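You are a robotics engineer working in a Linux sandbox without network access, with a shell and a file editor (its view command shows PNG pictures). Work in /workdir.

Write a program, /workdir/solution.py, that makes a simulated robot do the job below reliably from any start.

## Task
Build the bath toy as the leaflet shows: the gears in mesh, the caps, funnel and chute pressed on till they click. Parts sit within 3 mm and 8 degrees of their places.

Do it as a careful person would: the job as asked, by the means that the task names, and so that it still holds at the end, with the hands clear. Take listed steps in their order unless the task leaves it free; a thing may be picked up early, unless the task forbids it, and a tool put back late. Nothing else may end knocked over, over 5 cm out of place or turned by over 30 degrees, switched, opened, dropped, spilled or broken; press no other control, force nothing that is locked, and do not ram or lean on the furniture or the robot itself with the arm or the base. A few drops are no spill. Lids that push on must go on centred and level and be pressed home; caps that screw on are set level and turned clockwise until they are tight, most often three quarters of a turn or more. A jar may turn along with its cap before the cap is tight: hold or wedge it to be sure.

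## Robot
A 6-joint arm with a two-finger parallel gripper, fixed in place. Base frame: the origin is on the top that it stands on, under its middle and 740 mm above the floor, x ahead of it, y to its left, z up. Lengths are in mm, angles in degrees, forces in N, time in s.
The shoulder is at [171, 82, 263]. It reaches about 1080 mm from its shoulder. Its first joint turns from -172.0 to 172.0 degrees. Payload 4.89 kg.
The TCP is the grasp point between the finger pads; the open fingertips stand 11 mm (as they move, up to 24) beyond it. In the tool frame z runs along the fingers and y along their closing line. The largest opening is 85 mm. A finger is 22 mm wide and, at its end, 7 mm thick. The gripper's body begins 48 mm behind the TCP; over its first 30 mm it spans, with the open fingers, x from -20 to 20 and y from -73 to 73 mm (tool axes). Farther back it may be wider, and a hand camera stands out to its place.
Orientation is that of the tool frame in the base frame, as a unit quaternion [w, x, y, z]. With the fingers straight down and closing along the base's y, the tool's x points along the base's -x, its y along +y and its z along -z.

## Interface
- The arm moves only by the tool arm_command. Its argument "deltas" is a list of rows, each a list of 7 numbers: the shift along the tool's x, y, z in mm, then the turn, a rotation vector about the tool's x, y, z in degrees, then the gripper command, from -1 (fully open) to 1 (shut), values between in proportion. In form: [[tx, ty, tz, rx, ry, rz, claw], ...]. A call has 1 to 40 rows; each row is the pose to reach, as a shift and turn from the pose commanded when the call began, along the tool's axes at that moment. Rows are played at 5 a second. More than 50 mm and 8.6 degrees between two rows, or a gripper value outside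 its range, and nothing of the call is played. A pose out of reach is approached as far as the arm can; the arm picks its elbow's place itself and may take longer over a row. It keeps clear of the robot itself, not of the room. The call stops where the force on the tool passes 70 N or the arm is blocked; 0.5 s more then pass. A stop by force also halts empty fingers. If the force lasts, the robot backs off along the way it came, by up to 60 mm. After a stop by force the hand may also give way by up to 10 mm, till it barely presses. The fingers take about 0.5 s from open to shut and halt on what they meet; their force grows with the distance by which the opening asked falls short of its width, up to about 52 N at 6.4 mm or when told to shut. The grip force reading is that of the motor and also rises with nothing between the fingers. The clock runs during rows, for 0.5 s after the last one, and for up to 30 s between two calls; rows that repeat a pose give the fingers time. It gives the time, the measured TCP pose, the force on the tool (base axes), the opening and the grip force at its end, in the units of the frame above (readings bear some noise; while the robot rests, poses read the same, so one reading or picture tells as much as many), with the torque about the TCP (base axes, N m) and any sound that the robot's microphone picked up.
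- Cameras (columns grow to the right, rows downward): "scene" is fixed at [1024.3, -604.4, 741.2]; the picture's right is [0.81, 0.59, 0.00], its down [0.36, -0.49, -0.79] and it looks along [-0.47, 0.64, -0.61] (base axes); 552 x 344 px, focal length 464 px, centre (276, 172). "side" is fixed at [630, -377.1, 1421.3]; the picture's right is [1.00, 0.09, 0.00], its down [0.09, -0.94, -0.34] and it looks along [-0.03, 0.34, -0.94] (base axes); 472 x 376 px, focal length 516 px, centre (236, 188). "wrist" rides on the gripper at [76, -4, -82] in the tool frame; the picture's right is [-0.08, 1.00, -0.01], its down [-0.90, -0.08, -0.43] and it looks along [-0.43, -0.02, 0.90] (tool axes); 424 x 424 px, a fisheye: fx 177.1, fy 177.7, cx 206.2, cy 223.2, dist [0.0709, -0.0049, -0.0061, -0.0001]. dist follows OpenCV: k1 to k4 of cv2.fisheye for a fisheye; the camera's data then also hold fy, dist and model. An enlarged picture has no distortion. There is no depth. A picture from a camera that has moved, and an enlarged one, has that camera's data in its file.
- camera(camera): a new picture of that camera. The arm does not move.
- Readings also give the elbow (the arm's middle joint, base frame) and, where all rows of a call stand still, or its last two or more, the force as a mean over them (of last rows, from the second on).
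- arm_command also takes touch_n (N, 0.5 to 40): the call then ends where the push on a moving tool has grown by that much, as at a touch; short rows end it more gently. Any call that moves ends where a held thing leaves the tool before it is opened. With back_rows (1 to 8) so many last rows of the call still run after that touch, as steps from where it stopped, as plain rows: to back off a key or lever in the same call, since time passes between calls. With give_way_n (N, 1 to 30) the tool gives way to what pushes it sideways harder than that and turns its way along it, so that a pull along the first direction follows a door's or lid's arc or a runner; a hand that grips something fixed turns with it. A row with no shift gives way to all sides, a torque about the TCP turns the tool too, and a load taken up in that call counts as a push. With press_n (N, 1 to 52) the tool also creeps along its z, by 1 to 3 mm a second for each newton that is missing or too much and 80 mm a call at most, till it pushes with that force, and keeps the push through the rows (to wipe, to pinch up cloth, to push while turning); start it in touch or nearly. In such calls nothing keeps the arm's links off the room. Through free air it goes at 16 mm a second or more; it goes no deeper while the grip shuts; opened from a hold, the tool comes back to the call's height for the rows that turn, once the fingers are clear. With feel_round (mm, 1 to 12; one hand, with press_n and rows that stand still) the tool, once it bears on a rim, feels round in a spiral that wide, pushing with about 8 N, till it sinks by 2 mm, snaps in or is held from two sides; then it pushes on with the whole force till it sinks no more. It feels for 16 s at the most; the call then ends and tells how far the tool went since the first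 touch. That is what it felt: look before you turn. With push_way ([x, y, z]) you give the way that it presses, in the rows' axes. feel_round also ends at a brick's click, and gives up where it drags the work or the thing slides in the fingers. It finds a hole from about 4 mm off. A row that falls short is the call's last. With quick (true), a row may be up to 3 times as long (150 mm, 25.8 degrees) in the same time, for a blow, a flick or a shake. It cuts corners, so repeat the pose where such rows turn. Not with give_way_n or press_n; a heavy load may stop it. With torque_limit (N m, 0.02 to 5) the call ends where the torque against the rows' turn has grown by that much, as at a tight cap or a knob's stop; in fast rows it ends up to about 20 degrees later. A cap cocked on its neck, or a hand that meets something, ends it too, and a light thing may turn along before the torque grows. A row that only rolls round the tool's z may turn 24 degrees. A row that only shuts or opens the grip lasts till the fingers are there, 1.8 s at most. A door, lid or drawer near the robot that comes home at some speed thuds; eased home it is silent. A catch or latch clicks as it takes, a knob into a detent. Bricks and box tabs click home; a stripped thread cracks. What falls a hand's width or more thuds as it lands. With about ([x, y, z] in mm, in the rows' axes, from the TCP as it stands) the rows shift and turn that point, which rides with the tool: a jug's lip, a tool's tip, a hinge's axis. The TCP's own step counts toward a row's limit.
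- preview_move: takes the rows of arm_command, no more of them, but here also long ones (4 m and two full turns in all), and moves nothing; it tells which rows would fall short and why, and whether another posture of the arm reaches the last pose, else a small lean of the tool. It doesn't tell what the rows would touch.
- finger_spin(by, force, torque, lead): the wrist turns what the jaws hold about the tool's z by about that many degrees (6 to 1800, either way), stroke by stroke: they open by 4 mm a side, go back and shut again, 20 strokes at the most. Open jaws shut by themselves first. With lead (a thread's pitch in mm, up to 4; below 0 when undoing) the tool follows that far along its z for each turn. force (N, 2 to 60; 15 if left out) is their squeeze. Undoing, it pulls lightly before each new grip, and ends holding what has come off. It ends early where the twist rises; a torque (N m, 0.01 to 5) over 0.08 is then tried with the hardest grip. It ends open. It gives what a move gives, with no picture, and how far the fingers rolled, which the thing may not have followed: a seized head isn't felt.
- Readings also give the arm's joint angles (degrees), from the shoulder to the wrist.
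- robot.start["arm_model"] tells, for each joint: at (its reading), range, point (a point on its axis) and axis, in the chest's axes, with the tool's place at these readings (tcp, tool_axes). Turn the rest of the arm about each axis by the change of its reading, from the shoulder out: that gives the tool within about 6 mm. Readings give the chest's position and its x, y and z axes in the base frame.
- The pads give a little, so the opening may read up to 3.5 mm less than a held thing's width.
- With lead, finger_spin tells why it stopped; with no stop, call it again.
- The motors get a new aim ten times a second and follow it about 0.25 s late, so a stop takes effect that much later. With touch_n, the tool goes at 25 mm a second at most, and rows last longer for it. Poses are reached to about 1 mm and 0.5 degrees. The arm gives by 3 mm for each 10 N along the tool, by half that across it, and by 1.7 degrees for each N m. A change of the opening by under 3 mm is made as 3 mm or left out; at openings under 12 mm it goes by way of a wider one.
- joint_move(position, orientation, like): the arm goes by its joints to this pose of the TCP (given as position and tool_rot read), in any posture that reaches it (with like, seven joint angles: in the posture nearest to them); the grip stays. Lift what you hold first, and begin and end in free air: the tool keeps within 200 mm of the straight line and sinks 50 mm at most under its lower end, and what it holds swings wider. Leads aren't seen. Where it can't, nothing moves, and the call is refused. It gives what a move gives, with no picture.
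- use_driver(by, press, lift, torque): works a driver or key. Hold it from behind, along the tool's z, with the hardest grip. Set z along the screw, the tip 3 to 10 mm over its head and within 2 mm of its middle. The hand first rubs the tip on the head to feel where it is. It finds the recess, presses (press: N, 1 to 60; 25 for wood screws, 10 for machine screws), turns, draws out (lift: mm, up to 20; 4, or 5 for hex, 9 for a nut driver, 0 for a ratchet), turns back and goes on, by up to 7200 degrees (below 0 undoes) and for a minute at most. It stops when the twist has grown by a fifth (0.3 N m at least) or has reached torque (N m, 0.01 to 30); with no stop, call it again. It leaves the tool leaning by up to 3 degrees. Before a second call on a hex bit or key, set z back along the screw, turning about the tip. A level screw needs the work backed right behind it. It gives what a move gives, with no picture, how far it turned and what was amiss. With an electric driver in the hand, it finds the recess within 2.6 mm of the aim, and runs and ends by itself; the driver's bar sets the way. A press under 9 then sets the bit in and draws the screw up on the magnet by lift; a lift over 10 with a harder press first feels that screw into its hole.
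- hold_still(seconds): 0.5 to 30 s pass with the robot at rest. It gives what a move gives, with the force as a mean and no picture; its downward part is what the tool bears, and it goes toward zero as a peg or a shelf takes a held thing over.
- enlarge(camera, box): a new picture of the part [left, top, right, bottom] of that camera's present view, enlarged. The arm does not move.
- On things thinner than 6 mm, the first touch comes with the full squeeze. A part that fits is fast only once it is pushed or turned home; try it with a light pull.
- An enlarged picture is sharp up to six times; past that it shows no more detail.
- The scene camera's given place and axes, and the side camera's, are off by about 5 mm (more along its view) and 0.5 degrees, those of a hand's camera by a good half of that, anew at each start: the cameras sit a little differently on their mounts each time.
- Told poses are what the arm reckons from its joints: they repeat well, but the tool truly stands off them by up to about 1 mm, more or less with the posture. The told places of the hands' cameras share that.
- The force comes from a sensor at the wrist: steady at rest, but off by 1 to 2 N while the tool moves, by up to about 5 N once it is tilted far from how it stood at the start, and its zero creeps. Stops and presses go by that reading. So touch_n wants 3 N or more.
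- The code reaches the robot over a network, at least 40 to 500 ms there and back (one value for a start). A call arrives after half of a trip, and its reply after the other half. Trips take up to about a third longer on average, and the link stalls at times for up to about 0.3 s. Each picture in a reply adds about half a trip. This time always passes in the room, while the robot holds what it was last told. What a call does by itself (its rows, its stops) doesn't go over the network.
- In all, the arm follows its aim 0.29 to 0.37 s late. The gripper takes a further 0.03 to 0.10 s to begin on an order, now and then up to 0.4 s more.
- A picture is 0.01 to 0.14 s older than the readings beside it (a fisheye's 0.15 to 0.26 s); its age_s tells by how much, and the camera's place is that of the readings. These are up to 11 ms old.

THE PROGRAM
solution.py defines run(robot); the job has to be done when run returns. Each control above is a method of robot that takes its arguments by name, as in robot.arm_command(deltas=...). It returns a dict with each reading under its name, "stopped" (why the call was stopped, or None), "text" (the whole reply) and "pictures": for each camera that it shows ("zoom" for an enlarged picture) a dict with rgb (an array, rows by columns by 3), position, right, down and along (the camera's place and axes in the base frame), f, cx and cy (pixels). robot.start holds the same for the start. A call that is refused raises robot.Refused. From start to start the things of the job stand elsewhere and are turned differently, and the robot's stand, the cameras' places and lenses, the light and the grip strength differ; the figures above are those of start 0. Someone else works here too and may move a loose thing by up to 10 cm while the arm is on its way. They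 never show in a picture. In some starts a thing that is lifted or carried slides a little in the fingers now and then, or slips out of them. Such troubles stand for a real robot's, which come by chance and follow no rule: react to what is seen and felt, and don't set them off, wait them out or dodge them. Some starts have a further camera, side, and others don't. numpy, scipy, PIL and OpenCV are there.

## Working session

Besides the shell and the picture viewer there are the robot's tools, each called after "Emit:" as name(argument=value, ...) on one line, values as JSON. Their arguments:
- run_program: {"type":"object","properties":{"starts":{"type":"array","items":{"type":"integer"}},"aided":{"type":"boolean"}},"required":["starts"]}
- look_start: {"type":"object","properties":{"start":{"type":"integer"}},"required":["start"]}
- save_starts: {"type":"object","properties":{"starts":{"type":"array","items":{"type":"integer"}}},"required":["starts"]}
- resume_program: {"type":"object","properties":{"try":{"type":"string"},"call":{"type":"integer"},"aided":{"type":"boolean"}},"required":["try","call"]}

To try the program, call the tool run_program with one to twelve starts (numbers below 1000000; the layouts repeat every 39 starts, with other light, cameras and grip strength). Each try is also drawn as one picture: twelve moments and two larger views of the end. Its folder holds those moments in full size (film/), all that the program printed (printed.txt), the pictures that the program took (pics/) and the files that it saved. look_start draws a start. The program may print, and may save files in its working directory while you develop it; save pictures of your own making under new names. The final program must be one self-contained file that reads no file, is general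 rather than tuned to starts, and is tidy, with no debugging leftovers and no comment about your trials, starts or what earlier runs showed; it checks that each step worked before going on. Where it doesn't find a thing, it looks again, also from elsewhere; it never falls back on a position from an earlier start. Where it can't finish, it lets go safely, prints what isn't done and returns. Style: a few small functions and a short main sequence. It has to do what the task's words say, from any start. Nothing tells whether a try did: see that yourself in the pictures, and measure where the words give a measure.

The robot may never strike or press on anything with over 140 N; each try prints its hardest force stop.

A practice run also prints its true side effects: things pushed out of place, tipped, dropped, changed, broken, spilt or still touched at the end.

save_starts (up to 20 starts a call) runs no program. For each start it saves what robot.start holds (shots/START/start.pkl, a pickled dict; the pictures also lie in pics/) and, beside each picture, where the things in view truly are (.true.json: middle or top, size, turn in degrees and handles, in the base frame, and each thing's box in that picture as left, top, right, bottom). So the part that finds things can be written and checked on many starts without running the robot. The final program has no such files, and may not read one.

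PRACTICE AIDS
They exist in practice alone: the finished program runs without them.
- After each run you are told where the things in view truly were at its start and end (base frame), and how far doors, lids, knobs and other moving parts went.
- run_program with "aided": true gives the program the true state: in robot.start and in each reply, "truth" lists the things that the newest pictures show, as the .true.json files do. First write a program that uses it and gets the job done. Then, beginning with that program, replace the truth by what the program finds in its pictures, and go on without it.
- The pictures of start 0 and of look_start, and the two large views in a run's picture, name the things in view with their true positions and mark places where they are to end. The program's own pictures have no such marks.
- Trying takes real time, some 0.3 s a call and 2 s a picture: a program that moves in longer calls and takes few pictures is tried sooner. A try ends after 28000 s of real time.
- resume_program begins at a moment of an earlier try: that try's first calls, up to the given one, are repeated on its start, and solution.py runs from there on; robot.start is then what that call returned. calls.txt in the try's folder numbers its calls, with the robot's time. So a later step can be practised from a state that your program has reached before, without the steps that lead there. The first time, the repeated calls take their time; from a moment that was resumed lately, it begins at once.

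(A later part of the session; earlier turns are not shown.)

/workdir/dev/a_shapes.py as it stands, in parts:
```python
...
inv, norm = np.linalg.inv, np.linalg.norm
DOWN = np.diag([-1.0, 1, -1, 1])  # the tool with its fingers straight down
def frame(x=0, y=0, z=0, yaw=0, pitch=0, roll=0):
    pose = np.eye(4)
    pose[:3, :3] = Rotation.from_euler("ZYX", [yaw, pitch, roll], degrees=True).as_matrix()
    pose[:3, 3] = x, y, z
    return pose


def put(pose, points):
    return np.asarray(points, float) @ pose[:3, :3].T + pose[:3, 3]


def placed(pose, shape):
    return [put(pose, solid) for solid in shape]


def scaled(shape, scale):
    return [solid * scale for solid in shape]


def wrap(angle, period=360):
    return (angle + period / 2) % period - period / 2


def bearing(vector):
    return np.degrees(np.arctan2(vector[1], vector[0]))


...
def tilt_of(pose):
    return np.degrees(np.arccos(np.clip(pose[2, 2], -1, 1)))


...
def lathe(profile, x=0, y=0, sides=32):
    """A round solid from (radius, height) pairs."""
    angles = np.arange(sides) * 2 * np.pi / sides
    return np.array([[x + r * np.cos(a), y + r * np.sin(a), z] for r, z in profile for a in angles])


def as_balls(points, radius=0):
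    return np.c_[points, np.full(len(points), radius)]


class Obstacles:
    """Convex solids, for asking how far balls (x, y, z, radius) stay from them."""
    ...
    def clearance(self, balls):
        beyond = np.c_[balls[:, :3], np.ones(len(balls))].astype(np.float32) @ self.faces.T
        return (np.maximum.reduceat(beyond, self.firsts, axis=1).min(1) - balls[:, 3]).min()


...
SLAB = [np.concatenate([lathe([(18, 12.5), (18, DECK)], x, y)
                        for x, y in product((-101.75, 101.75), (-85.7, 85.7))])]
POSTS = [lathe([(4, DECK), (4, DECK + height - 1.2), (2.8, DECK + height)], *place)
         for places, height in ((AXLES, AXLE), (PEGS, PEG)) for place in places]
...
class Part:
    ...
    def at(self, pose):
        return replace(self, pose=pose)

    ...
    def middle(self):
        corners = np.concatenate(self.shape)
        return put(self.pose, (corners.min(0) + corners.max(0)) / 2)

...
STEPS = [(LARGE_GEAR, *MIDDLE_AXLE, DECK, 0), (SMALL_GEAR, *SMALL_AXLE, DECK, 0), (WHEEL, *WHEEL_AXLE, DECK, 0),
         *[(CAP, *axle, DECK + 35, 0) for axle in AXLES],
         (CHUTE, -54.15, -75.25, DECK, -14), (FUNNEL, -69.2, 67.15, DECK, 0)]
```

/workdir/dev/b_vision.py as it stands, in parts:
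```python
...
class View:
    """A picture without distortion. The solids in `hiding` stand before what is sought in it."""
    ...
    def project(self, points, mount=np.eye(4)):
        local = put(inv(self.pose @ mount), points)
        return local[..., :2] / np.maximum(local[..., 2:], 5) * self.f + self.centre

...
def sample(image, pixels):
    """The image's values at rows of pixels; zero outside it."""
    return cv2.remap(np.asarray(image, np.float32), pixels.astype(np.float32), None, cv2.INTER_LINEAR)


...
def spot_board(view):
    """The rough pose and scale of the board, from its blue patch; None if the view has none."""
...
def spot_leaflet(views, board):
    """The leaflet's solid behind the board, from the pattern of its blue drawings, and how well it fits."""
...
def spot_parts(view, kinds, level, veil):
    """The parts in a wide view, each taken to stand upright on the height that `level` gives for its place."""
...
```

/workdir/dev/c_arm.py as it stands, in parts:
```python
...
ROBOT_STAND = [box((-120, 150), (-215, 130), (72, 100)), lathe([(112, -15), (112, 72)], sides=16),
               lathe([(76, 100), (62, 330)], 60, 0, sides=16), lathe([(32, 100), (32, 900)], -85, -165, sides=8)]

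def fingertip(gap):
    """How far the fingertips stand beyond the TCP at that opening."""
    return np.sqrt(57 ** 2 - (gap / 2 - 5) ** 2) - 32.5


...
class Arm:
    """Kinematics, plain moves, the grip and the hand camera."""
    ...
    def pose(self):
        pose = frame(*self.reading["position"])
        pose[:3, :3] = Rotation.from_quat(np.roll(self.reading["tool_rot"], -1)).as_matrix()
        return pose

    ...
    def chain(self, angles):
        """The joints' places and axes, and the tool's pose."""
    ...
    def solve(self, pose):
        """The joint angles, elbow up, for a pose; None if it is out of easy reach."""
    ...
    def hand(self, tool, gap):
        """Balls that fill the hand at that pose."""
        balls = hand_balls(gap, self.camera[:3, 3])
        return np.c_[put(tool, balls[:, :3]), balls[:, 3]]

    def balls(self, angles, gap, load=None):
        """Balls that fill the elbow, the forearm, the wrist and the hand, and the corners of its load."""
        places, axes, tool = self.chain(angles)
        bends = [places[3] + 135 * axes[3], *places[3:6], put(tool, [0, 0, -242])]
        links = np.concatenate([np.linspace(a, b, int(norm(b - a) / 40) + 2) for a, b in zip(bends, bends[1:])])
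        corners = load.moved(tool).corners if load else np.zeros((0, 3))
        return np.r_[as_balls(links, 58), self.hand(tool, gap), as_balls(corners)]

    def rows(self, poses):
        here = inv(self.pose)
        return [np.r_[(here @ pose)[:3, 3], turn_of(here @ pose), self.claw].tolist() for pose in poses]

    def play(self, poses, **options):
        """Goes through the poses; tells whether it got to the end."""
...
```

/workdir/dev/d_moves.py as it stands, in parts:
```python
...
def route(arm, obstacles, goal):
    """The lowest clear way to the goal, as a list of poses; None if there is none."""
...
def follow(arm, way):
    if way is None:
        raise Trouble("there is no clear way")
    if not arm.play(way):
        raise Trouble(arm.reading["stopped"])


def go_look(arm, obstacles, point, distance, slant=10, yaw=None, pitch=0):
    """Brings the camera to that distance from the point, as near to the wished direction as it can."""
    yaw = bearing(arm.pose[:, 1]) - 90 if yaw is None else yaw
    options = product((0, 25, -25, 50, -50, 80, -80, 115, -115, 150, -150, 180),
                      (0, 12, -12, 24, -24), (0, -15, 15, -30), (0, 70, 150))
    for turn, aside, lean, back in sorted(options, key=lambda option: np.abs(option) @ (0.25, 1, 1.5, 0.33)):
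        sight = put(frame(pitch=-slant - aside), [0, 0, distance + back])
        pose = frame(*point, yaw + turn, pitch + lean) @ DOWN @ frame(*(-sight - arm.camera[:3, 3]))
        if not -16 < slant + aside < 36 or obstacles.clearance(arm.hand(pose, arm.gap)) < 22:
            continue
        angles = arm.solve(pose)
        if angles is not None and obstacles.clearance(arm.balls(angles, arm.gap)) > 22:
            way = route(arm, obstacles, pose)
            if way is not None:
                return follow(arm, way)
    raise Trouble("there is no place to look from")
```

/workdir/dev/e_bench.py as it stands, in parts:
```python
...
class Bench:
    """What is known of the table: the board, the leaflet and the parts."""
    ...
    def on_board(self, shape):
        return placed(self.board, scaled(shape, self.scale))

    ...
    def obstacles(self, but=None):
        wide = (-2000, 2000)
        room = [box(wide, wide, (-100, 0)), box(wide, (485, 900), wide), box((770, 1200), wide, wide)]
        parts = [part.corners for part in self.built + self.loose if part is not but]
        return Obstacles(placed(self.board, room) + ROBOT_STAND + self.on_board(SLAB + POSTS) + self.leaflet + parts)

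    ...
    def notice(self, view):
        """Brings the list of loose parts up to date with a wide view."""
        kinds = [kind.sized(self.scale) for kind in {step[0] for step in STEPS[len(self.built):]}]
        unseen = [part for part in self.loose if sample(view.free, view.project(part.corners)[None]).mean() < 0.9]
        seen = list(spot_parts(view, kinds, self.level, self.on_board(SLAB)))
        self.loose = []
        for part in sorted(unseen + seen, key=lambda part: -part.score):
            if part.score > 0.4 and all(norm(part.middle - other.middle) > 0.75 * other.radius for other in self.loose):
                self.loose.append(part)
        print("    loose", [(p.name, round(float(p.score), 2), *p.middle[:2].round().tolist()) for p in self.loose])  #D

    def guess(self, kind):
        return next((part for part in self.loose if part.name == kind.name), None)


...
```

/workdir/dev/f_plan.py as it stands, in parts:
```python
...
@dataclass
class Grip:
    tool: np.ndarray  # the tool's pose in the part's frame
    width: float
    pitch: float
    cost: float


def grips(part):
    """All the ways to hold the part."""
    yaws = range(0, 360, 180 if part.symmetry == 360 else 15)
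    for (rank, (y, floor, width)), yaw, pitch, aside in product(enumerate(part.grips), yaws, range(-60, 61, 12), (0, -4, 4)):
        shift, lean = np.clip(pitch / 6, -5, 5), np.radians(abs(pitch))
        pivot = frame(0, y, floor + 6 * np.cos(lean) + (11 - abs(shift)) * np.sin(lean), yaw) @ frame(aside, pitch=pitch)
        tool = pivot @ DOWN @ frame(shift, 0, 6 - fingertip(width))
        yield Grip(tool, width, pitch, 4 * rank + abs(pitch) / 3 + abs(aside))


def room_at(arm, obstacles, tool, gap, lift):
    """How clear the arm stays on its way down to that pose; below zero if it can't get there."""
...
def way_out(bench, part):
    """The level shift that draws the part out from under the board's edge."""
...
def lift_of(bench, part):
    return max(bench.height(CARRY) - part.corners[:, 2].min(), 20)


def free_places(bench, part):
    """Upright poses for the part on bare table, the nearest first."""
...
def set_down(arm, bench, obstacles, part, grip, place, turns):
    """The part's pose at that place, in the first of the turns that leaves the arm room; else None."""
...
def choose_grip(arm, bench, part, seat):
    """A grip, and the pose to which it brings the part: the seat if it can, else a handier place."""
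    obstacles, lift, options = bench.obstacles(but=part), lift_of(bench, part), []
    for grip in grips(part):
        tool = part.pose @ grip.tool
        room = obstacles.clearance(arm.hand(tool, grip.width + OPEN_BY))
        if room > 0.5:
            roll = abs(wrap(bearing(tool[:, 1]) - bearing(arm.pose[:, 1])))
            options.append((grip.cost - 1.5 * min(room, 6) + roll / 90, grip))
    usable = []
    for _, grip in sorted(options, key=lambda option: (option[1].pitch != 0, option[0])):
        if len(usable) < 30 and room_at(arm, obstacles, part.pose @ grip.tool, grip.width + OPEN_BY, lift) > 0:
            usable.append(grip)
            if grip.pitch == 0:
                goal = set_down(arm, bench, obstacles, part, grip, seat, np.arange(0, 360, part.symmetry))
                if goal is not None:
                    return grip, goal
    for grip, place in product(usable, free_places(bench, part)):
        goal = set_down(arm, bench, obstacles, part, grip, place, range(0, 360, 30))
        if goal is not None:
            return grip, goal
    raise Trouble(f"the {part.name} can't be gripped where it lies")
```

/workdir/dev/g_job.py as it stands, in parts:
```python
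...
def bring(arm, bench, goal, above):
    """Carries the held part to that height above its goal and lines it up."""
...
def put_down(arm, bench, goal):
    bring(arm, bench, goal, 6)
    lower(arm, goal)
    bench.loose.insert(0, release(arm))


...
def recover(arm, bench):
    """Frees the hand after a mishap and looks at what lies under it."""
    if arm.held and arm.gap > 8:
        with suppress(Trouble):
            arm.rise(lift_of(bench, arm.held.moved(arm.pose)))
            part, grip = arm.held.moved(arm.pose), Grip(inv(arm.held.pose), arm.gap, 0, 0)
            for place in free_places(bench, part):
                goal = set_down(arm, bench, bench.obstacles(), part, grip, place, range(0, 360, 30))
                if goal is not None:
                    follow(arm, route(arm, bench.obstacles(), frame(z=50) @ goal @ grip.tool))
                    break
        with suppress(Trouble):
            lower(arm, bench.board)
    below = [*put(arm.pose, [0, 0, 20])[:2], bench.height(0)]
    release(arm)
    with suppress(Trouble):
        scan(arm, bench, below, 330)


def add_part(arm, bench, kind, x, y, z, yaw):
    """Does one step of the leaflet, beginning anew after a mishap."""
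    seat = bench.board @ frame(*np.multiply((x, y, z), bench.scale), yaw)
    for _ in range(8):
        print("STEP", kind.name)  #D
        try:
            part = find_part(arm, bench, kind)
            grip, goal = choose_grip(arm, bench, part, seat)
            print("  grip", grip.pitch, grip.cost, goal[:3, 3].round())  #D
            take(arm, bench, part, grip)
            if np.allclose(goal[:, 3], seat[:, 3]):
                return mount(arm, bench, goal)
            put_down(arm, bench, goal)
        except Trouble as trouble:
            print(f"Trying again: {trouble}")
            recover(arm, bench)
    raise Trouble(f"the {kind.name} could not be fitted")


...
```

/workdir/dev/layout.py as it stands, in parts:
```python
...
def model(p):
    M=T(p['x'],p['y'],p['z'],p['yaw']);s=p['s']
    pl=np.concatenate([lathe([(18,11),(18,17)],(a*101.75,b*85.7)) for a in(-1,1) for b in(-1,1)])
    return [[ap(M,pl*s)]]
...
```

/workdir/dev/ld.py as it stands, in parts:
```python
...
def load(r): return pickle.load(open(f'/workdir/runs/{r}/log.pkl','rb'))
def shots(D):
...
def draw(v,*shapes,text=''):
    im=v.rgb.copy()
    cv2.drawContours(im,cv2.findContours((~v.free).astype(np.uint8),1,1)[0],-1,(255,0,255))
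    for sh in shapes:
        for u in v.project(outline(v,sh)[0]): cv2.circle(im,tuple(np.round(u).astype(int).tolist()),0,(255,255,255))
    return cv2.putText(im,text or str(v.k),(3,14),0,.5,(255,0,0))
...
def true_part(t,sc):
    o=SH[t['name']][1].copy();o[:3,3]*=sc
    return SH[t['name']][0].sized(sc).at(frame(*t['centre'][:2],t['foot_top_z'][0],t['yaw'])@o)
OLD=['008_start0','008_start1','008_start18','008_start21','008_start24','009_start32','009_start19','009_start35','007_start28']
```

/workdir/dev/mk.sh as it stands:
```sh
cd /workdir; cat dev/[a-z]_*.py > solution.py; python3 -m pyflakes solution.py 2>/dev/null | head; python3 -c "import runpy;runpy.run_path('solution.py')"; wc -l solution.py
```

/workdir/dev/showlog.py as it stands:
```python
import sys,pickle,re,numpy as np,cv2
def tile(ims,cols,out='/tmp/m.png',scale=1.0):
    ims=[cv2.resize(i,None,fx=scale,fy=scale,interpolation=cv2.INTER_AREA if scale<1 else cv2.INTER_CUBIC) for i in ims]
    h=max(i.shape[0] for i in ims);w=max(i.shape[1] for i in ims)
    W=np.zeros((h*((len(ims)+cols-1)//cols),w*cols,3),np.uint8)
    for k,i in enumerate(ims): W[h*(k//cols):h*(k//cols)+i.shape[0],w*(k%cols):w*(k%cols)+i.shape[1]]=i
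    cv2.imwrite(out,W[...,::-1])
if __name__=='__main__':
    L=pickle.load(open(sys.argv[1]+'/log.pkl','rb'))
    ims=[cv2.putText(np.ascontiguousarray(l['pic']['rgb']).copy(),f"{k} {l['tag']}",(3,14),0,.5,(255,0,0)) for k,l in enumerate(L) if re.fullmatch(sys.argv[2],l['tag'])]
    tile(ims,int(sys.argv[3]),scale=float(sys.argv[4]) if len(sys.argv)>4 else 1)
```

```bash
cd /workdir && cat > dev/tplan.py <<'E'
exec(open('/workdir/dev/ld.py').read())
import os
L=pickle.load(open('/workdir/dev/layouts.pkl','rb'))
class R: pass
LF=pickle.load(open('/workdir/dev/lf.pkl','rb')) if os.path.exists('/workdir/dev/lf.pkl') else {}
def setup(s):
    r=R();r.start=pickle.load(open(f'/workdir/shots/{s}/start.pkl','rb'));arm=Arm(r)
    b=Bench(L[s]['B'],L[s]['sc'])
    if s not in LF:
        fixed=[View(p) for n,p in r.start['pictures'].items() if n!='wrist']
        B,sc=spot_board(fixed[0]);print('   scene board err',(B-b.board)[:3,3],round(sc-b.scale,3),wrap(bearing(B[:,0])-bearing(b.board[:,0])).round(1))
        LF[s]=spot_leaflet(fixed,b.board)[0];pickle.dump(LF,open('/workdir/dev/lf.pkl','wb'))
    b.leaflet=LF[s]
    b.loose=[true_part(t,b.scale) for t in L[s]['things'] if t['name']!='leaflet']
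    return arm,b
if __name__=='__main__':
  for s in map(int,sys.argv[1:]) if sys.argv[1:] else range(39):
    arm,b=setup(s);out=[];t0=time.time()
    for kind,x,y,z,yaw in STEPS:
        seat=b.board@frame(*np.multiply((x,y,z),b.scale),yaw)
        for k in range(4):
            p=b.guess(kind)
            try: g,goal=choose_grip(arm,b,p,seat)
            except Trouble as e: out.append(f'FAIL {kind.name} {p.middle.round()}');b.loose.remove(p);b.built.append(p.at(seat));break
            w=norm(way_out(b,p)[:3,3])
            b.loose.remove(p)
            if np.allclose(goal[:,3],seat[:,3]):
                b.built.append(p.at(goal))
                if g.cost or w: out.append(f'{kind.name} c{g.cost:.0f}'+(f' out{w:.0f}' if w else ''))
                break
            out.append(f'MOVE {kind.name} p{g.pitch} r{norm(p.middle[:2]-[60,0]):.0f}');b.loose.insert(0,p.at(goal))
        else: out.append('LOOP')
    print(s,round(time.time()-t0,1),'; '.join(out))
E
python3 dev/tplan.py
```

```text
   scene board err [-2.15  4.34 -5.  ] 0.008 -0.3
0 3.4 large gear c0 out10; MOVE chute p48 r135; chute c4; funnel c4
   scene board err [3.05 4.38 3.  ] 0.004 0.1
1 4.9 MOVE large gear p-12 r919; chute c4; funnel c4
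   scene board err [2.87 0.89 4.  ] -0.013 -0.2
2 3.1 MOVE chute p12 r340; MOVE chute p12 r407; MOVE chute p12 r407; MOVE chute p12 r407; LOOP; funnel c4
   scene board err [-0.58 -0.95  1.  ] -0.0 -0.1
3 2.4 chute c4; funnel c4
   scene board err [7.22 3.78 2.  ] -0.006 -0.1
4 2.0 chute c4; funnel c4
   scene board err [1.63 2.55 3.  ] 0.0 0.4
5 2.0 chute c4 out6; funnel c4
   scene board err [ 1.25 -0.24 -1.  ] 0.004 0.2
6 5.5 MOVE large gear p-12 r953; chute c4; funnel c4
   scene board err [-2.99 -1.66 -2.  ] 0.022 0.0
7 3.0 chute c4; funnel c4 out6
   scene board err [-1.44 -0.48 -1.  ] 0.005 0.1
8 2.6 paddle wheel c0 out4; MOVE cap p24 r176; funnel c4
   scene board err [-0.32  0.15 -2.  ] -0.003 -0.0
9 2.5 MOVE cap p12 r264; funnel c4
   scene board err [4.84 1.42 4.  ] 0.003 0.6
10 3.1 chute c4; funnel c4
   scene board err [-0.96 -1.4   0.  ] 0.003 0.4
11 3.4 MOVE chute p24 r185; funnel c4
   scene board err [-0.37 -0.47  0.  ] -0.002 0.2
12 3.2 large gear c0 out10; chute c4; funnel c4
   scene board err [-6.04 -4.99 -1.  ] 0.008 0.5
13 3.6 MOVE chute p-12 r918; chute c4; funnel c4
   scene board err [3.83 0.27 1.  ] 0.014 -0.1
14 3.1 paddle wheel c0 out2; chute c4 out4; funnel c4
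   scene board err [1.35 5.56 3.  ] 0.015 -0.5
15 5.0 MOVE large gear p24 r170; MOVE small gear p-12 r942; chute c4; funnel c4
   scene board err [ 4.09 -1.02 -3.  ] 0.025 0.5
16 2.1 chute c4; funnel c4
   scene board err [ 0.31 -1.36 -1.  ] 0.004 -0.3
17 3.2 chute c4; funnel c4
   scene board err [2.86 1.93 3.  ] 0.007 0.5
18 3.4 small gear c4 out18; MOVE paddle wheel p-12 r931; cap c4 out2; chute c4 out4; funnel c4
   scene board err [ 3.26 -3.14 -3.  ] 0.017 -0.8
19 2.1 FAIL cap [375. 355.   6.]; chute c4; funnel c4
   scene board err [-1.35 -0.81 -2.  ] -0.002 0.5
20 7.3 large gear c0 out8; small gear c4; paddle wheel c0 out10; cap c4 out2; MOVE cap p36 r327; MOVE cap p24 r412; MOVE cap p24 r412; MOVE cap p24 r412; LOOP; chute c4; funnel c4
   scene board err [2.37 3.1  4.  ] 0.005 -0.2
21 2.1 small gear c4 out14; chute c4; funnel c4
   scene board err [1.87 1.98 3.  ] -0.009 -0.1
22 4.0 cap c4 out4; MOVE cap p12 r317; chute c4 out22; funnel c4
   scene board err [ 1.73 -4.65  4.  ] 0.002 0.4
23 2.9 small gear c0 out6; FAIL chute [ 756. -654.    5.]; funnel c4
   scene board err [-2.07  3.63 -2.  ] 0.018 0.1
24 3.6 chute c4; MOVE funnel p0 r904; MOVE funnel p0 r787; MOVE funnel p0 r787; MOVE funnel p0 r787; LOOP
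   scene board err [ 0.22 -2.53  2.  ] 0.018 0.1
25 3.1 chute c4; funnel c4
   scene board err [ 0.24  1.59 -4.  ] 0.005 0.2
26 5.4 MOVE cap p-24 r970; chute c4; funnel c4
   scene board err [-1.42 -1.08  4.  ] -0.005 0.2
27 3.6 MOVE chute p-12 r251; funnel c4
   scene board err [-2.13 -1.   -4.  ] 0.007 -0.1
28 2.6 small gear c0 out16; MOVE cap p36 r138; funnel c4
   scene board err [-0.    1.82  2.  ] 0.002 0.1
29 8.8 MOVE large gear p12 r427; MOVE large gear p12 r441; MOVE large gear p12 r441; MOVE large gear p12 r441; LOOP; chute c4; funnel c4
   scene board err [ 1.53 -1.81  1.  ] -0.007 -0.2
30 3.3 chute c4; MOVE funnel p-12 r572; funnel c4
   scene board err [-3.97  3.11  1.  ] 0.008 0.1
31 4.3 paddle wheel c0 out4; MOVE cap p12 r229; chute c4; funnel c4
   scene board err [-1.46  6.85 -1.  ] 0.005 0.0
32 3.5 MOVE paddle wheel p-12 r938; chute c0 out8; funnel c4
   scene board err [ 3.51 -0.43 -4.  ] 0.023 -0.3
33 4.8 large gear c4; MOVE cap p-12 r939; chute c4; funnel c4
   scene board err [ 0.9  -0.22 -4.  ] 0.023 -0.2
34 4.5 MOVE cap p24 r207; chute c4; funnel c4
   scene board err [ 1.2  -0.36  2.  ] 0.009 -0.2
35 2.2 paddle wheel c0 out8; chute c4 out32; funnel c4
   scene board err [-6.22 -2.81 -5.  ] 0.004 -0.2
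36 8.9 MOVE large gear p12 r363; MOVE large gear p12 r427; MOVE large gear p12 r427; MOVE large gear p12 r427; LOOP; funnel c4
   scene board err [ 4.4  -1.98  2.  ] -0.003 0.1
37 3.3 chute c4; funnel c4
   scene board err [11.06  8.22  4.  ] -0.018 0.4
38 3.3 large gear c0 out22; funnel c4
```

```bash
cd /workdir && cat > /tmp/t.py <<'E'
__name__='x'
exec(open('/workdir/dev/tplan.py').read())
def why(arm,b,tool,gap,but=None):
    q=arm.solve(tool)
    if q is None: return 'noIK hand %.1f'%b.obstacles(but).clearance(arm.hand(tool,gap))
    balls=arm.balls(q,gap)
    out=[]
    for n,sol in (('stand',ROBOT_STAND),('board',b.on_board(SLAB+POSTS)),('leaf',b.leaflet),('parts',[p.corners for p in b.loose+b.built if p is not but])):
        O=Obstacles(sol);c=[O.clearance(x[None]) for x in balls];i=np.argmin(c)
        if c[i]<8: out.append(f'{n} {c[i]:.1f} at {put(inv(tool),balls[i,:3]).round()} r{balls[i,3]}')
    return str(q.round())+' '+'; '.join(out)
for s,k in ((2,6),(20,4),(24,7),(29,0),(36,0)):
    arm,b=setup(s);kind,x,y,z,yaw=STEPS[k]
    seat=b.board@frame(*np.multiply((x,y,z),b.scale),yaw);p=b.guess(kind)
    print(s,kind.name,seat[:3,3],norm(seat[:2,3]-[60,0]),put(inv(b.board),b.leaflet[0][[0,2]]).round().tolist())
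    for g in [g for g in grips(p) if g.pitch==0 and g.cost in ((0,) if p.symmetry<360 else (0,4))][::4 if p.symmetry<360 else 1]:
        print('   ',g.cost,why(arm,b,seat@g.tool,g.width+7,p))
print(arm.model['range'])
for s,n in ((19,[375,355]),(23,[756,-654])):
    arm,b=setup(s);p=min(b.loose,key=lambda p:norm(p.middle[:2]-n))
    print(s,p.name,put(inv(b.board),p.middle),put(inv(b.board),b.leaflet[0][[0,2]]).round().tolist(),bearing(p.pose[:,0]),bearing(p.middle[:2]-[60,0]),norm(p.middle[:2]-[60,0]))
    for g in [g for g in grips(p) if abs(g.pitch)<40 and g.cost==abs(g.pitch)/3][::9 if p.symmetry<360 else 1]:
        print('   ',g.pitch,why(arm,b,p.pose@g.tool,g.width+13,p))
E
python3 /tmp/t.py
```

```text
2 chute [ 530.86 -331.64    7.78] 575.9286870035448 [[-183.0, 209.0, 0.0], [266.0, 259.0, 0.0]]
    0.0 [-50.  36.   0. 111. 147.  90. 159.] board 6.7 at [ 7. 15. 21.] r3.5
    4.0 [-50.  36.   0. 110. 146.  90. 159.] board 6.7 at [ 7. 15. 21.] r3.5
    4.0 [-50.  35.   0. 112. 147.  90. 159.] board 6.7 at [ 7. 15. 21.] r3.5
    0.0 [-50.  36.   0. 111. 147.  90. -21.] board 6.7 at [ -7. -15.  21.] r3.5
    4.0 [-50.  35.   0. 112. 147.  90. -21.] board 6.7 at [ -7. -15.  21.] r3.5
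    4.0 [-50.  36.   0. 110. 146.  90. -21.] board 6.7 at [ -7. -15.  21.] r3.5
    4.0 [-50.  34.   0. 111. 145.  90. 159.] 
    4.0 [-50.  34.   0. 111. 145.  90. -21.] 
20 cap [ 262.72 -429.78   50.87] 475.1922570128136 [[-219.0, 198.0, 0.0], [203.0, 165.0, 0.0]]
    0.0 [-81.  22.   0. 128. 149.  90. 132.] 
    0.0 [-81.  22.   0. 128. 149.  90.  72.] 
    0.0 [-81.  22.   0. 128. 149.  90.  12.] 
    0.0 [-81.  22.   0. 128. 149.  90. -48.] 
    0.0 [ -81.   22.    0.  128.  149.   90. -108.] 
    0.0 [ -81.   22.    0.  128.  149.   90. -168.] 
24 funnel [ 212.14 -600.92   13.71] 619.8764409136501 [[-160.0, 211.0, 0.0], [305.0, 234.0, 0.0]]
    0.0 noIK hand 9.5
    4.0 noIK hand 9.5
    4.0 noIK hand 9.5
    0.0 [-89.  38.   0. 104. 142.  90.  -2.] 
    4.0 [-89.  38.   0. 105. 143.  90.  -2.] 
    4.0 [-89.  39.   0. 103. 142.  90.  -2.] 
    4.0 noIK hand 17.8
    4.0 [-89.  37.   0. 104. 141.  90.  -2.] 
29 large gear [ 354.43 -442.11   10.4 ] 531.1800061458292 [[-225.0, 175.0, 0.0], [197.0, 202.0, 0.0]]
    0.0 [-71.  31.   0. 119. 150.  90. 141.] 
    0.0 [-71.  31.   0. 119. 150.  90.  81.] 
    0.0 [-71.  31.   0. 119. 150.  90.  21.] 
    0.0 [-71.  31.   0. 119. 150.  90. -39.] 
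    0.0 [-71.  31.   0. 119. 150.  90. -99.] 
    0.0 [ -71.   31.    0.  119.  150.   90. -159.] 
36 large gear [ 409.73 -310.64   19.33] 467.7653151355271 [[-238.0, 137.0, 0.0], [208.0, 133.0, 0.0]]
    0.0 [-58.  24.   0. 129. 154.  90. 130.] 
    0.0 [-58.  24.   0. 129. 154.  90.  70.] 
    0.0 [-58.  24.   0. 129. 154.  90.  10.] 
    0.0 [-58.  24.   0. 129. 154.  90. -50.] 
    0.0 [ -58.   24.    0.  129.  154.   90. -109.] 
    0.0 noIK hand 11.0
[[-170.  170.]
 [ -95.  112.]
 [   0.    0.]
 [   2.  164.]
 [ -66.  273.]
 [-170.  170.]
 [-175.  175.]]
19 cap [125.02  52.47   8.19] [[-321.0, 248.0, 0.0], [113.0, 131.0, 0.0]] 68.00000000000001 48.416588191771346 474.60509900337144
    -36 [ 17.  45.   0. 147. 216.  63. -45.] board -6.0 at [-3. 22. 19.] r3.5
    -12 [ 26.  30.   0. 135. 172.  80. -56.] board -5.3 at [-2. 22. 14.] r3.5
    12 [ 38.  31.   0. 123. 148. 100. -60.] board -6.0 at [ -7. -29.  13.] r3.5
    36 [ 48.  38.   0. 114. 135. 122. -60.] board -8.6 at [-40.   0. -75.] r26.0
    -24 [  21.   31.    0.  125.  142.   70. -125.] board -6.1 at [ -8. -22.  19.] r3.5
    0 [  32.   30.    0.  129.  158.   90. -126.] board -5.5 at [  7. -29.  13.] r3.5
    24 [  41.   36.    0.  136.  188.  108. -134.] board -6.1 at [  8. -22.  19.] r3.5
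    -36 noIK hand -22.3
    -12 noIK hand -6.0
    12 [ 29.  31.   0. 137. 179.  85. 157.] board -6.2 at [  2. -22.  14.] r3.5
    36 [ 17.  45.   0. 147. 216.  63. 135.] board -6.0 at [  3. -22.  19.] r3.5
    -24 [ 42.  34.   0. 116. 136. 110. 127.] board -6.0 at [ 2. 22. 14.] r3.5
    0 [ 32.  30.   0. 129. 158.  90.  99.] board -5.5 at [-8. 29. 13.] r3.5
    24 [ 19.  30.   0. 130. 152.  67.  70.] board -6.1 at [ 8. 22. 19.] r3.5
    -36 [ 49.  40.   0. 132. 185. 124.  67.] board -6.0 at [-3. 22. 19.] r3.5
    -12 [ 36.  31.   0. 133. 173.  98.  43.] board -6.1 at [-2. 22. 14.] r3.5
    12 [ 30.  30.   0. 122. 141.  86.  21.] board -6.0 at [ 3. 22. 14.] r3.5
    36 [ 30.  40.   0. 102. 106.  86.   6.] board -6.0 at [ 3. 22. 19.] r3.5
    -24 [ 26.  37.   0. 143. 201.  79. -25.] board -6.1 at [ 3. 22. 14.] r3.5
23 chute [-307.05  196.15   14.28] [[-226.0, 274.0, 0.0], [196.0, 204.0, 0.0]] -139.0 -43.232674847146214 954.7120294645866
    -36 noIK hand 9.2
    -24 noIK hand 9.0
    -12 noIK hand 8.6
    0 noIK hand 7.9
    12 noIK hand 8.6
    24 noIK hand 9.0
    36 noIK hand 9.2
    -36 noIK hand -15.1
    -24 noIK hand -3.1
    -12 noIK hand 8.6
    0 noIK hand 7.9
    12 noIK hand 8.6
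    24 noIK hand 9.0
    36 noIK hand 9.2
```

```bash
cd /workdir && cat > /tmp/t.py <<'E'
__name__='x'
exec(open('/workdir/dev/tplan.py').read())
for s,k in ((29,0),(36,0),(2,6)):
    arm,b=setup(s);kind,x,y,z,yaw=STEPS[k]
    p=b.guess(kind);O=b.obstacles(p)
    seat=b.board@frame(*np.multiply((x,y,z),b.scale),yaw)
    for g in [g for g in grips(p) if g.pitch==0 and g.cost==0][::6]:
        t=p.pose@g.tool
        print(s,O.clearance(arm.hand(t,g.width+13)),arm.solve(t),arm.solve(frame(z=lift_of(b,p))@t),room_at(arm,O,t,g.width+13,lift_of(b,p)),room_at(arm,O,seat@g.tool,g.width+7,70))
D=load('009_start19');sc=D['scale']
T=[true_part(t,sc) for t in D['things'] if t['name']=='hub cap']
print([put(inv(D['board']),t.middle) for t in T])
tile([draw(v,*[t.solids for t in T],placed(D['board'],scaled(SLAB,sc))) for v in shots(D) if v.tag=='near hub cap'],3)
E
python3 /tmp/t.py
```

```text
29 13.583786010742188 [-113.19   25.95    0.    136.4   162.34   90.   -125.19] [-113.19   10.95    0.    134.17  145.12   90.   -125.19] -1 10.332229614257812
29 13.583786010742188 [-113.2    25.95    0.    136.38  162.33   90.    144.8 ] [-113.2    10.96    0.    134.16  145.12   90.    144.8 ] -1 10.330047607421875
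29 13.583786010742188 [-113.18   25.96    0.    136.37  162.32   90.     54.82] [-113.18   10.97    0.    134.15  145.11   90.     54.82] -1 10.332229614257812
29 13.583786010742188 [-113.18   25.95    0.    136.39  162.33   90.    -35.18] [-113.18   10.96    0.    134.16  145.12   90.    -35.18] -1 10.330047607421875
36 15.113533020019531 None None -1 11.0614013671875
36 15.113533020019531 [-112.74   20.32    0.    146.44  166.76   90.     94.27] [-112.73   -0.15    0.    142.68  142.54   90.     94.27] -1 11.074066162109375
36 15.113533020019531 [-112.74   20.32    0.    146.44  166.76   90.      4.27] [-112.74   -0.15    0.    142.67  142.54   90.      4.27] -1 11.0614013671875
36 15.113533020019531 [-112.73   20.32    0.    146.43  166.76   90.    -85.73] [-112.73   -0.14    0.    142.67  142.54   90.    -85.72] -1 11.074066162109375
2 7.236086845397949 [-109.74   23.53    0.    149.29  172.82   90.     91.26] [-109.74    3.08    0.    146.97  150.05   90.     91.25] -1 6.814708709716797
[array([139.98,  52.17,   8.16]), array([  22.13, -130.69,    8.16]), array([ 130.18, -162.15,    8.16])]
```

View /tmp/m.png

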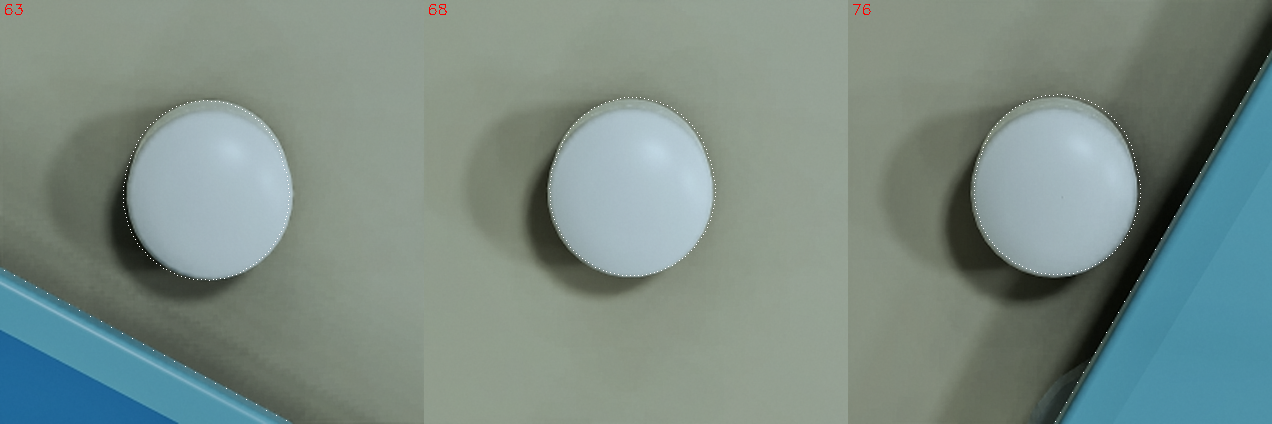

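```bash
cd /workdir && cat > /tmp/t.py <<'E'
__name__='x'
exec(open('/workdir/dev/tplan.py').read())
arm,b=setup(29)
for q in ([-113.19,25.95,0,136.4,162.34,90,-125],[-113.19,10.95,0,134.17,145.12,90,-125],[-112.74,-0.15,0,142.67,142.54,90,4.27]):
    balls=arm.balls(np.array(q),30)
    for k,s in enumerate(ROBOT_STAND):
        O=Obstacles([s]);c=[O.clearance(x[None]) for x in balls];i=np.argmin(c);print(k,round(c[i]),balls[i].round())
    print(arm.chain(np.array(q))[0].round())
print(arm.model)
D=load('009_start19')
print([t['centre'] for t in D['things'] if t['name']=='hub cap'],[t['centre'] for t in L[19]['things'] if t['name']=='hub cap'],D['board'][:3,3],L[19]['B'][:3,3])
ims=[cv2.imread(f)[...,::-1] for s in (29,36) for f in sorted(glob.glob(f'/workdir/shots/{s}/pics/*.png')) if 'wrist' not in f]
tile(ims,2,scale=1.2)
E
python3 /tmp/t.py
```

```text
0 114 [ -53. -283.  272.   58.]
1 142 [ -53. -283.  272.   58.]
2 121 [ -25. -217.  496.   58.]
3 -12 [ -25. -217.  496.   58.]
[[  60.    0.  263.]
 [ 187.  -54.  263.]
 [ 187.  -54.  263.]
 [  -7. -174.  645.]
 [ -53. -283.  272.]
 [  63. -333.  272.]
 [  24. -425.  172.]]
0 143 [  22. -368.  187.   10.]
1 229 [ -53. -283.  359.   58.]
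2 102 [ -18. -201.  487.   58.]
3 -12 [ -27. -221.  455.   58.]
[[  60.    0.  263.]
 [ 187.  -54.  263.]
 [ 187.  -54.  263.]
 [  35.  -77.  680.]
 [ -53. -283.  359.]
 [  63. -333.  359.]
 [  24. -425.  259.]]
0 103 [  89. -284.  228.   25.]
1 161 [  89. -284.  228.   25.]
2 75 [  -7. -178.  439.   58.]
3 -11 [ -25. -222.  377.   58.]
[[  60.    0.  263.]
 [ 187.  -53.  263.]
 [ 187.  -53.  263.]
 [  67.   -2.  688.]
 [ -25. -222.  377.]
 [  92. -271.  377.]
 [  53. -363.  277.]]
{'at': array([-83.22,  -4.67,   0.  , 117.19, 112.56,  90.  , -83.17]), 'range': array([[-170.,  170.],
       [ -95.,  112.],
       [   0.,    0.],
       [   2.,  164.],
       [ -66.,  273.],
       [-170.,  170.],
       [-175.,  175.]]), 'point': array([[  60. ,    0. ,    0. ],
       [ 197. ,   16.3,    0. ],
       [ 197. ,   16.3,    0. ],
       [  62.9,   35.2,  423.6],
       [ 105.6, -324.4,  273.5],
       [ 231.7, -309.4,  273.5],
       [ 243.6, -408.7,  173.6]]), 'axis': array([[ 0.  ,  0.  ,  1.  ],
       [ 0.99,  0.12,  0.  ],
       [ 0.  ,  0.  ,  0.  ],
       [ 0.99,  0.12,  0.  ],
       [-0.99, -0.12,  0.  ],
       [-0.12,  0.99, -0.  ],
       [ 0.  , -0.  , -1.  ]]), 'slides': array([0., 0., 0., 0., 0., 0., 0.]), 'tcp': array([ 243.6, -408.9,   31.6]), 'tool_axes': array([[-1.,  0., -0.],
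       [ 0.,  1., -0.],
       [ 0., -0., -1.]])}
[[375.0, 355.0, 6.0], [206.0, 492.0, 6.0], [163.0, 388.0, 6.0]] [[375.0, 355.0, 6.0], [206.0, 492.0, 6.0], [163.0, 388.0, 6.0]] [338.32 499.82  -1.94] [334.91 484.52  -2.  ]
```

View /tmp/m.png

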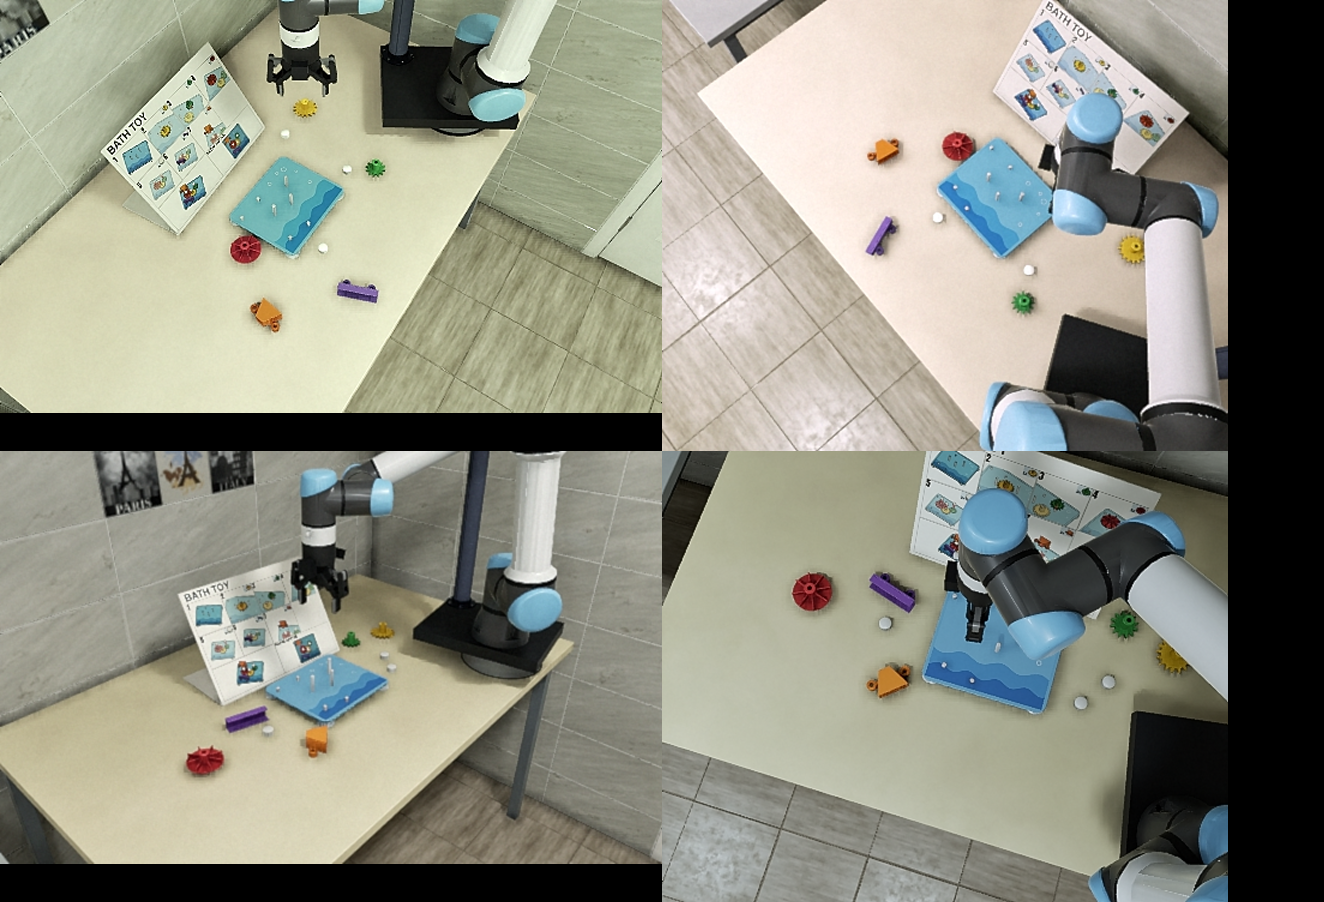

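```bash
cd /workdir && cat > /tmp/t.py <<'E'
exec(open('/workdir/dev/ld.py').read())
ims=[];A=[];bb=[];W=[]
for s in range(39):
    st=pickle.load(open(f'/workdir/shots/{s}/start.pkl','rb'))
    for n,p in st['pictures'].items():
        if n=='wrist':continue
        v=View(p);v.rgb=np.ascontiguousarray(p['rgb']);v.k=s
        u=v.project([-85,-165,200])
        if not((u>20).all() and (u<np.array(v.hue.shape[::-1])-20).all()): continue
        ims.append(cv2.getRectSubPix(draw(v,ROBOT_STAND[3:],ROBOT_STAND[:1]),(130,130),tuple(u+[0,15])))
        d=np.array([-85,-165])-v.pose[:2,3];d/=norm(d);nrm=np.array([-d[1],d[0]])
        t=np.arange(-60,60,.5);P=np.array([[[*(np.array([-85,-165])+nrm*x),z] for x in t] for z in range(160,260,5)])
        px=v.project(P);m=((abs(sample(v.hue,px)-225)<30)&(sample(v.value,px)<.5)&(sample(v.saturation,px)>.15)).mean(0)>.5
        if 50<m.sum()<130: A.append(nrm);bb.append(t[m].mean());W.append(m.sum()/2)
print(np.linalg.lstsq(np.array(A),np.array(bb),rcond=None)[0],np.round(bb),np.median(W))
tile(ims[:24],8,scale=1.2)
E
python3 /tmp/t.py
```

```text
[-6.61 -1.05] [  7.   4.   2. -10.  11.  -0.  -6.   6.  -2.   9.  -8.   3.   0.   1.  -3.   9.  -5.   7.] 41.5
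```

View /tmp/m.png

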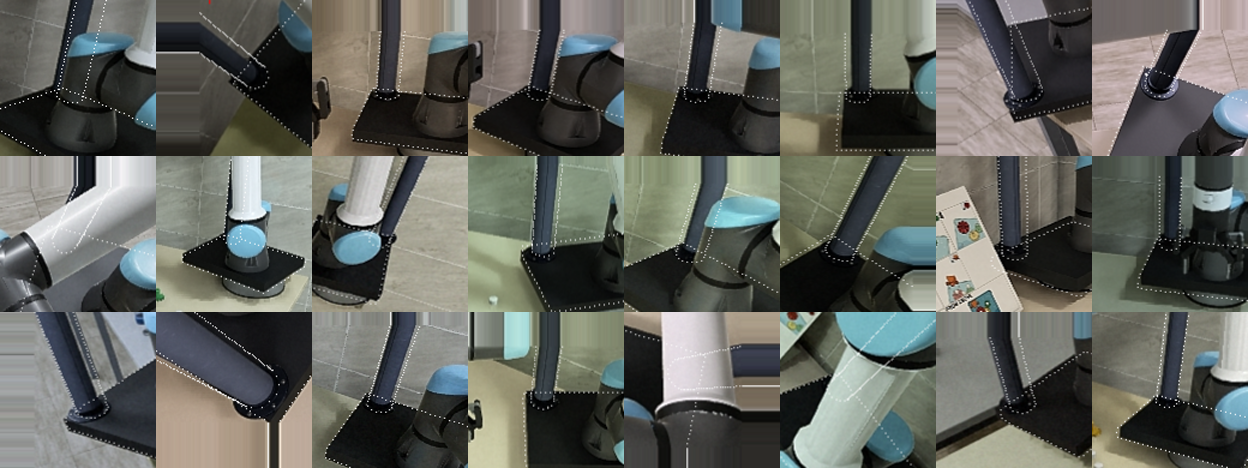

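```bash
cd /workdir && cat > dev/ed.py <<'E'
def rep(f,*pairs):
    import glob
    f=glob.glob(f'/workdir/dev/{f}_*.py')[0];s=open(f).read()
    for a,b in zip(pairs[::2],pairs[1::2]):
        assert s.count(a)==1,(f,s.count(a),a)
        s=s.replace(a,b)
    open(f,'w').write(s)
def redef(f,name,new):
    import glob,re
    f=glob.glob(f'/workdir/dev/{f}_*.py')[0];s=open(f).read()
    m=re.search(r'^( *)(def|class) '+name+r'\b.*\n(?:(?:\1 +.*|)\n)*',s,re.M);assert m,name
    body=m.group(0);tail=body[len(body.rstrip('\n')):]
    open(f,'w').write(s[:m.start()]+(new.strip('\n')+tail if new.strip() else '')+s[m.end():])
E
cat > /tmp/e.py <<'E'
exec(open('/workdir/dev/ed.py').read())
rep('c',"lathe([(32, 100), (32, 900)], -85, -165, sides=8)","lathe([(22, 100), (22, 900)], -90, -165, sides=8)",
'''        links = np.concatenate([np.linspace(a, b, int(norm(b - a) / 40) + 2) for a, b in zip(bends, bends[1:])])
''','''        links = np.concatenate([np.linspace(a, b, int(norm(b - a) / 30) + 2) for a, b in zip(bends, bends[1:])])
''',"np.r_[as_balls(links, 58),","np.r_[as_balls(bends, 58), as_balls(links, 46),")
redef('f','Grip','''
class Grip:
    tool: np.ndarray  # the tool's pose in the part's frame
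    width: float
    cost: float = 0

    @property
    def slanted(self):
        return tilt_of(self.tool) < 179
''')
redef('f','grips','''
def grips(part):
    """All the ways to hold the part."""
    yaws, rolls = ((0, 180), range(-20, 21, 10)) if part.symmetry == 360 else (range(0, 360, 15), (0,))
    for rank, (y, floor, width) in enumerate(part.grips):
        for yaw, pitch, roll, aside in product(yaws, range(-60, 61, 12), rolls, (0, -4, 4)):
            shift, lean = np.clip(pitch / 6, -5, 5), np.radians(abs(pitch))
            pivot = frame(0, y, floor + 6 * np.cos(lean) + (11 - abs(shift)) * np.sin(lean), yaw)
            tool = pivot @ frame(aside, pitch=pitch, roll=roll) @ DOWN @ frame(shift, 0, 6 - fingertip(width))
            yield Grip(tool, width, 4 * rank + abs(pitch) / 3 + 2 * abs(roll) + abs(aside))
''')
rep('f',"option[1].pitch != 0","option[1].slanted","if grip.pitch == 0:","if not grip.slanted:",
'''    for grip, place in product(usable, free_places(bench, part)):
        goal = set_down(arm, bench, obstacles, part, grip, place, range(0, 360, 30))
''','''    turns = bearing(seat[:, 0]) + np.arange(-90, 91 if part.symmetry == 360 else 270, 30)
    for grip, place in product(usable, free_places(bench, part)):
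        goal = set_down(arm, bench, obstacles, part, grip, place, turns)
''')
rep('g',"grip.pitch, grip.cost","round(180 - tilt_of(grip.tool)), grip.cost","arm.gap, 0, 0)","arm.gap)",
'''    bring(arm, bench, goal, 6)
''','''    follow(arm, route(arm, bench.obstacles(), frame(z=50) @ goal @ inv(arm.held.pose)))
''')
rep('e','''        seen = list(spot_parts(view, kinds, self.level, self.on_board(SLAB)))
''','''        seen = [part for part in spot_parts(view, kinds, self.level, self.on_board(SLAB))
                if np.all(abs(put(inv(self.board), part.middle)[:2] - [0, 40]) < [680, 410])]
''')
rep('d','''    if not arm.play(way):''','''    if len(arm.robot.log) < 20: print("PREVIEW", {k: v for k, v in arm.robot.preview_move(deltas=arm.rows(way[-30:] + [way[-1] @ frame(z=-900 * (len(arm.robot.log) % 2))])).items()})  #D
    if not arm.play(way):''')
E
python3 /tmp/e.py; sed -i 's/p{g.pitch}/p{180-tilt_of(g.tool):.0f} c{g.cost:.0f}/' dev/tplan.py; python3 dev/tplan.py 0 2 20 22 23 24 29 30 36; sh dev/mk.sh
```

```text
0 4.0 large gear c0 out10; MOVE chute p48 c16 r135; chute c4; funnel c4
2 3.6 chute c4; funnel c4
20 7.7 large gear c0 out8; paddle wheel c0 out10; cap c4 out2; MOVE cap p36 c12 r327; MOVE cap p12 c4 r412; MOVE cap p12 c4 r412; MOVE cap p12 c4 r412; LOOP; chute c4; funnel c4
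22 3.4 cap c4 out4; chute c4 out22; funnel c4
23 5.2 small gear c0 out6; MOVE chute p10 c20 r955; chute c4; funnel c4
24 4.3 chute c4; MOVE funnel p0 c0 r904; funnel c4
29 3.4 chute c4; funnel c4
30 4.1 chute c4; MOVE funnel p12 c16 r572; funnel c4
36 4.9 MOVE large gear p12 c4 r363; funnel c4
1174 solution.py
```

Emit:
run_program(starts=[3,4])

```text
start 3: the program ran to its end; ended at 435 s after 360 calls; force stops 0; side effects: none; picture: runs/010_start3/film.png
truly, at the start (base frame, mm): paddle wheel middle [333.0, -205.0, 10.0], turned 42.0 degrees; large gear middle [726.0, -225.0, 10.0], turned -3.0 degrees; small gear middle [785.0, -344.0, 10.0], turned 68.0 degrees; hub cap middle [571.0, -24.0, 1.0], turned -135.0 degrees; hub cap middle [799.0, -177.0, 1.0], turned -115.0 degrees; hub cap middle [796.0, -285.0, 1.0], turned 13.0 degrees; toy funnel middle [585.0, -302.0, 8.0], turned -166.0 degrees; water chute middle [339.0, -105.0, 7.0], turned 176.0 degrees; leaflet middle [487.0, 177.0, 135.0], turned -1.0 degrees
truly, at the end (base frame, mm): paddle wheel middle [496.0, -139.0, 27.0], turned 41.0 degrees; large gear middle [543.0, -157.0, 27.0], turned -1.0 degrees; small gear middle [581.0, -120.0, 27.0], turned 85.0 degrees; hub cap middle [543.0, -157.0, 51.0], turned -152.0 degrees; hub cap middle [799.0, -177.0, 1.0], turned -115.0 degrees; hub cap middle [580.0, -120.0, 51.0], turned 21.0 degrees; toy funnel middle [585.0, -302.0, 8.0], turned -166.0 degrees; water chute middle [339.0, -105.0, 7.0], turned 176.0 degrees; leaflet middle [487.0, 177.0, 135.0], turned -1.0 degrees
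Trying again: the large gear has moved
Trying again: the cap is not home
Trying again: the cap can't be gripped where it lies
Trying again: the cap can't be gripped where it lies
Trying again: the cap can't be gripped where it lies
Trying again: the cap can't be gripped where it lies
Trying again: the cap can't be gripped where it lies
Trying again: the cap can't be gripped where it lies
Trying again: the cap can't be gripped where it lies
Not done: cap, cap, chute, funnel (the cap could not be fitted). cpu 18

start 4: the program ran to its end; ended at 505 s after 324 calls; force stops 0; side effects: none; picture: runs/010_start4/film.png
truly, at the start (base frame, mm): paddle wheel middle [698.0, -196.0, 9.0], turned 140.0 degrees; large gear middle [743.0, -320.0, 9.0], turned -36.0 degrees; small gear middle [299.0, -390.0, 9.0], turned 177.0 degrees; hub cap middle [881.0, -224.0, 0.0], turned -109.0 degrees; hub cap middle [203.0, -352.0, 0.0], turned 25.0 degrees; hub cap middle [440.0, -149.0, 0.0], turned -155.0 degrees; toy funnel middle [499.0, -139.0, 7.0], turned -117.0 degrees; water chute middle [750.0, -432.0, 6.0], turned 73.0 degrees; leaflet middle [331.0, -560.0, 119.0], turned 172.0 degrees
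truly, at the end (base frame, mm): paddle wheel middle [555.0, -324.0, 26.0], turned 120.0 degrees; large gear middle [512.0, -299.0, 26.0], turned -25.0 degrees; small gear middle [469.0, -331.0, 26.0], turned -162.0 degrees; hub cap middle [881.0, -224.0, 0.0], turned -109.0 degrees; hub cap middle [512.0, -299.0, 50.0], turned 58.0 degrees; hub cap middle [440.0, -149.0, 0.0], turned -155.0 degrees; toy funnel middle [499.0, -139.0, 7.0], turned -117.0 degrees; water chute middle [750.0, -432.0, 6.0], turned 73.0 degrees; leaflet middle [331.0, -560.0, 119.0], turned 172.0 degrees
Trying again: the paddle wheel has moved
Trying again: the cap is not home
Trying again: the cap can't be gripped where it lies
Trying again: the cap can't be gripped where it lies
Trying again: the cap can't be gripped where it lies
Trying again: the cap can't be gripped where it lies
Trying again: the cap can't be gripped where it lies
Trying again: the cap can't be gripped where it lies
Trying again: the cap can't be gripped where it lies
Not done: cap, cap, cap, chute, funnel (the cap could not be fitted). cpu 19
```

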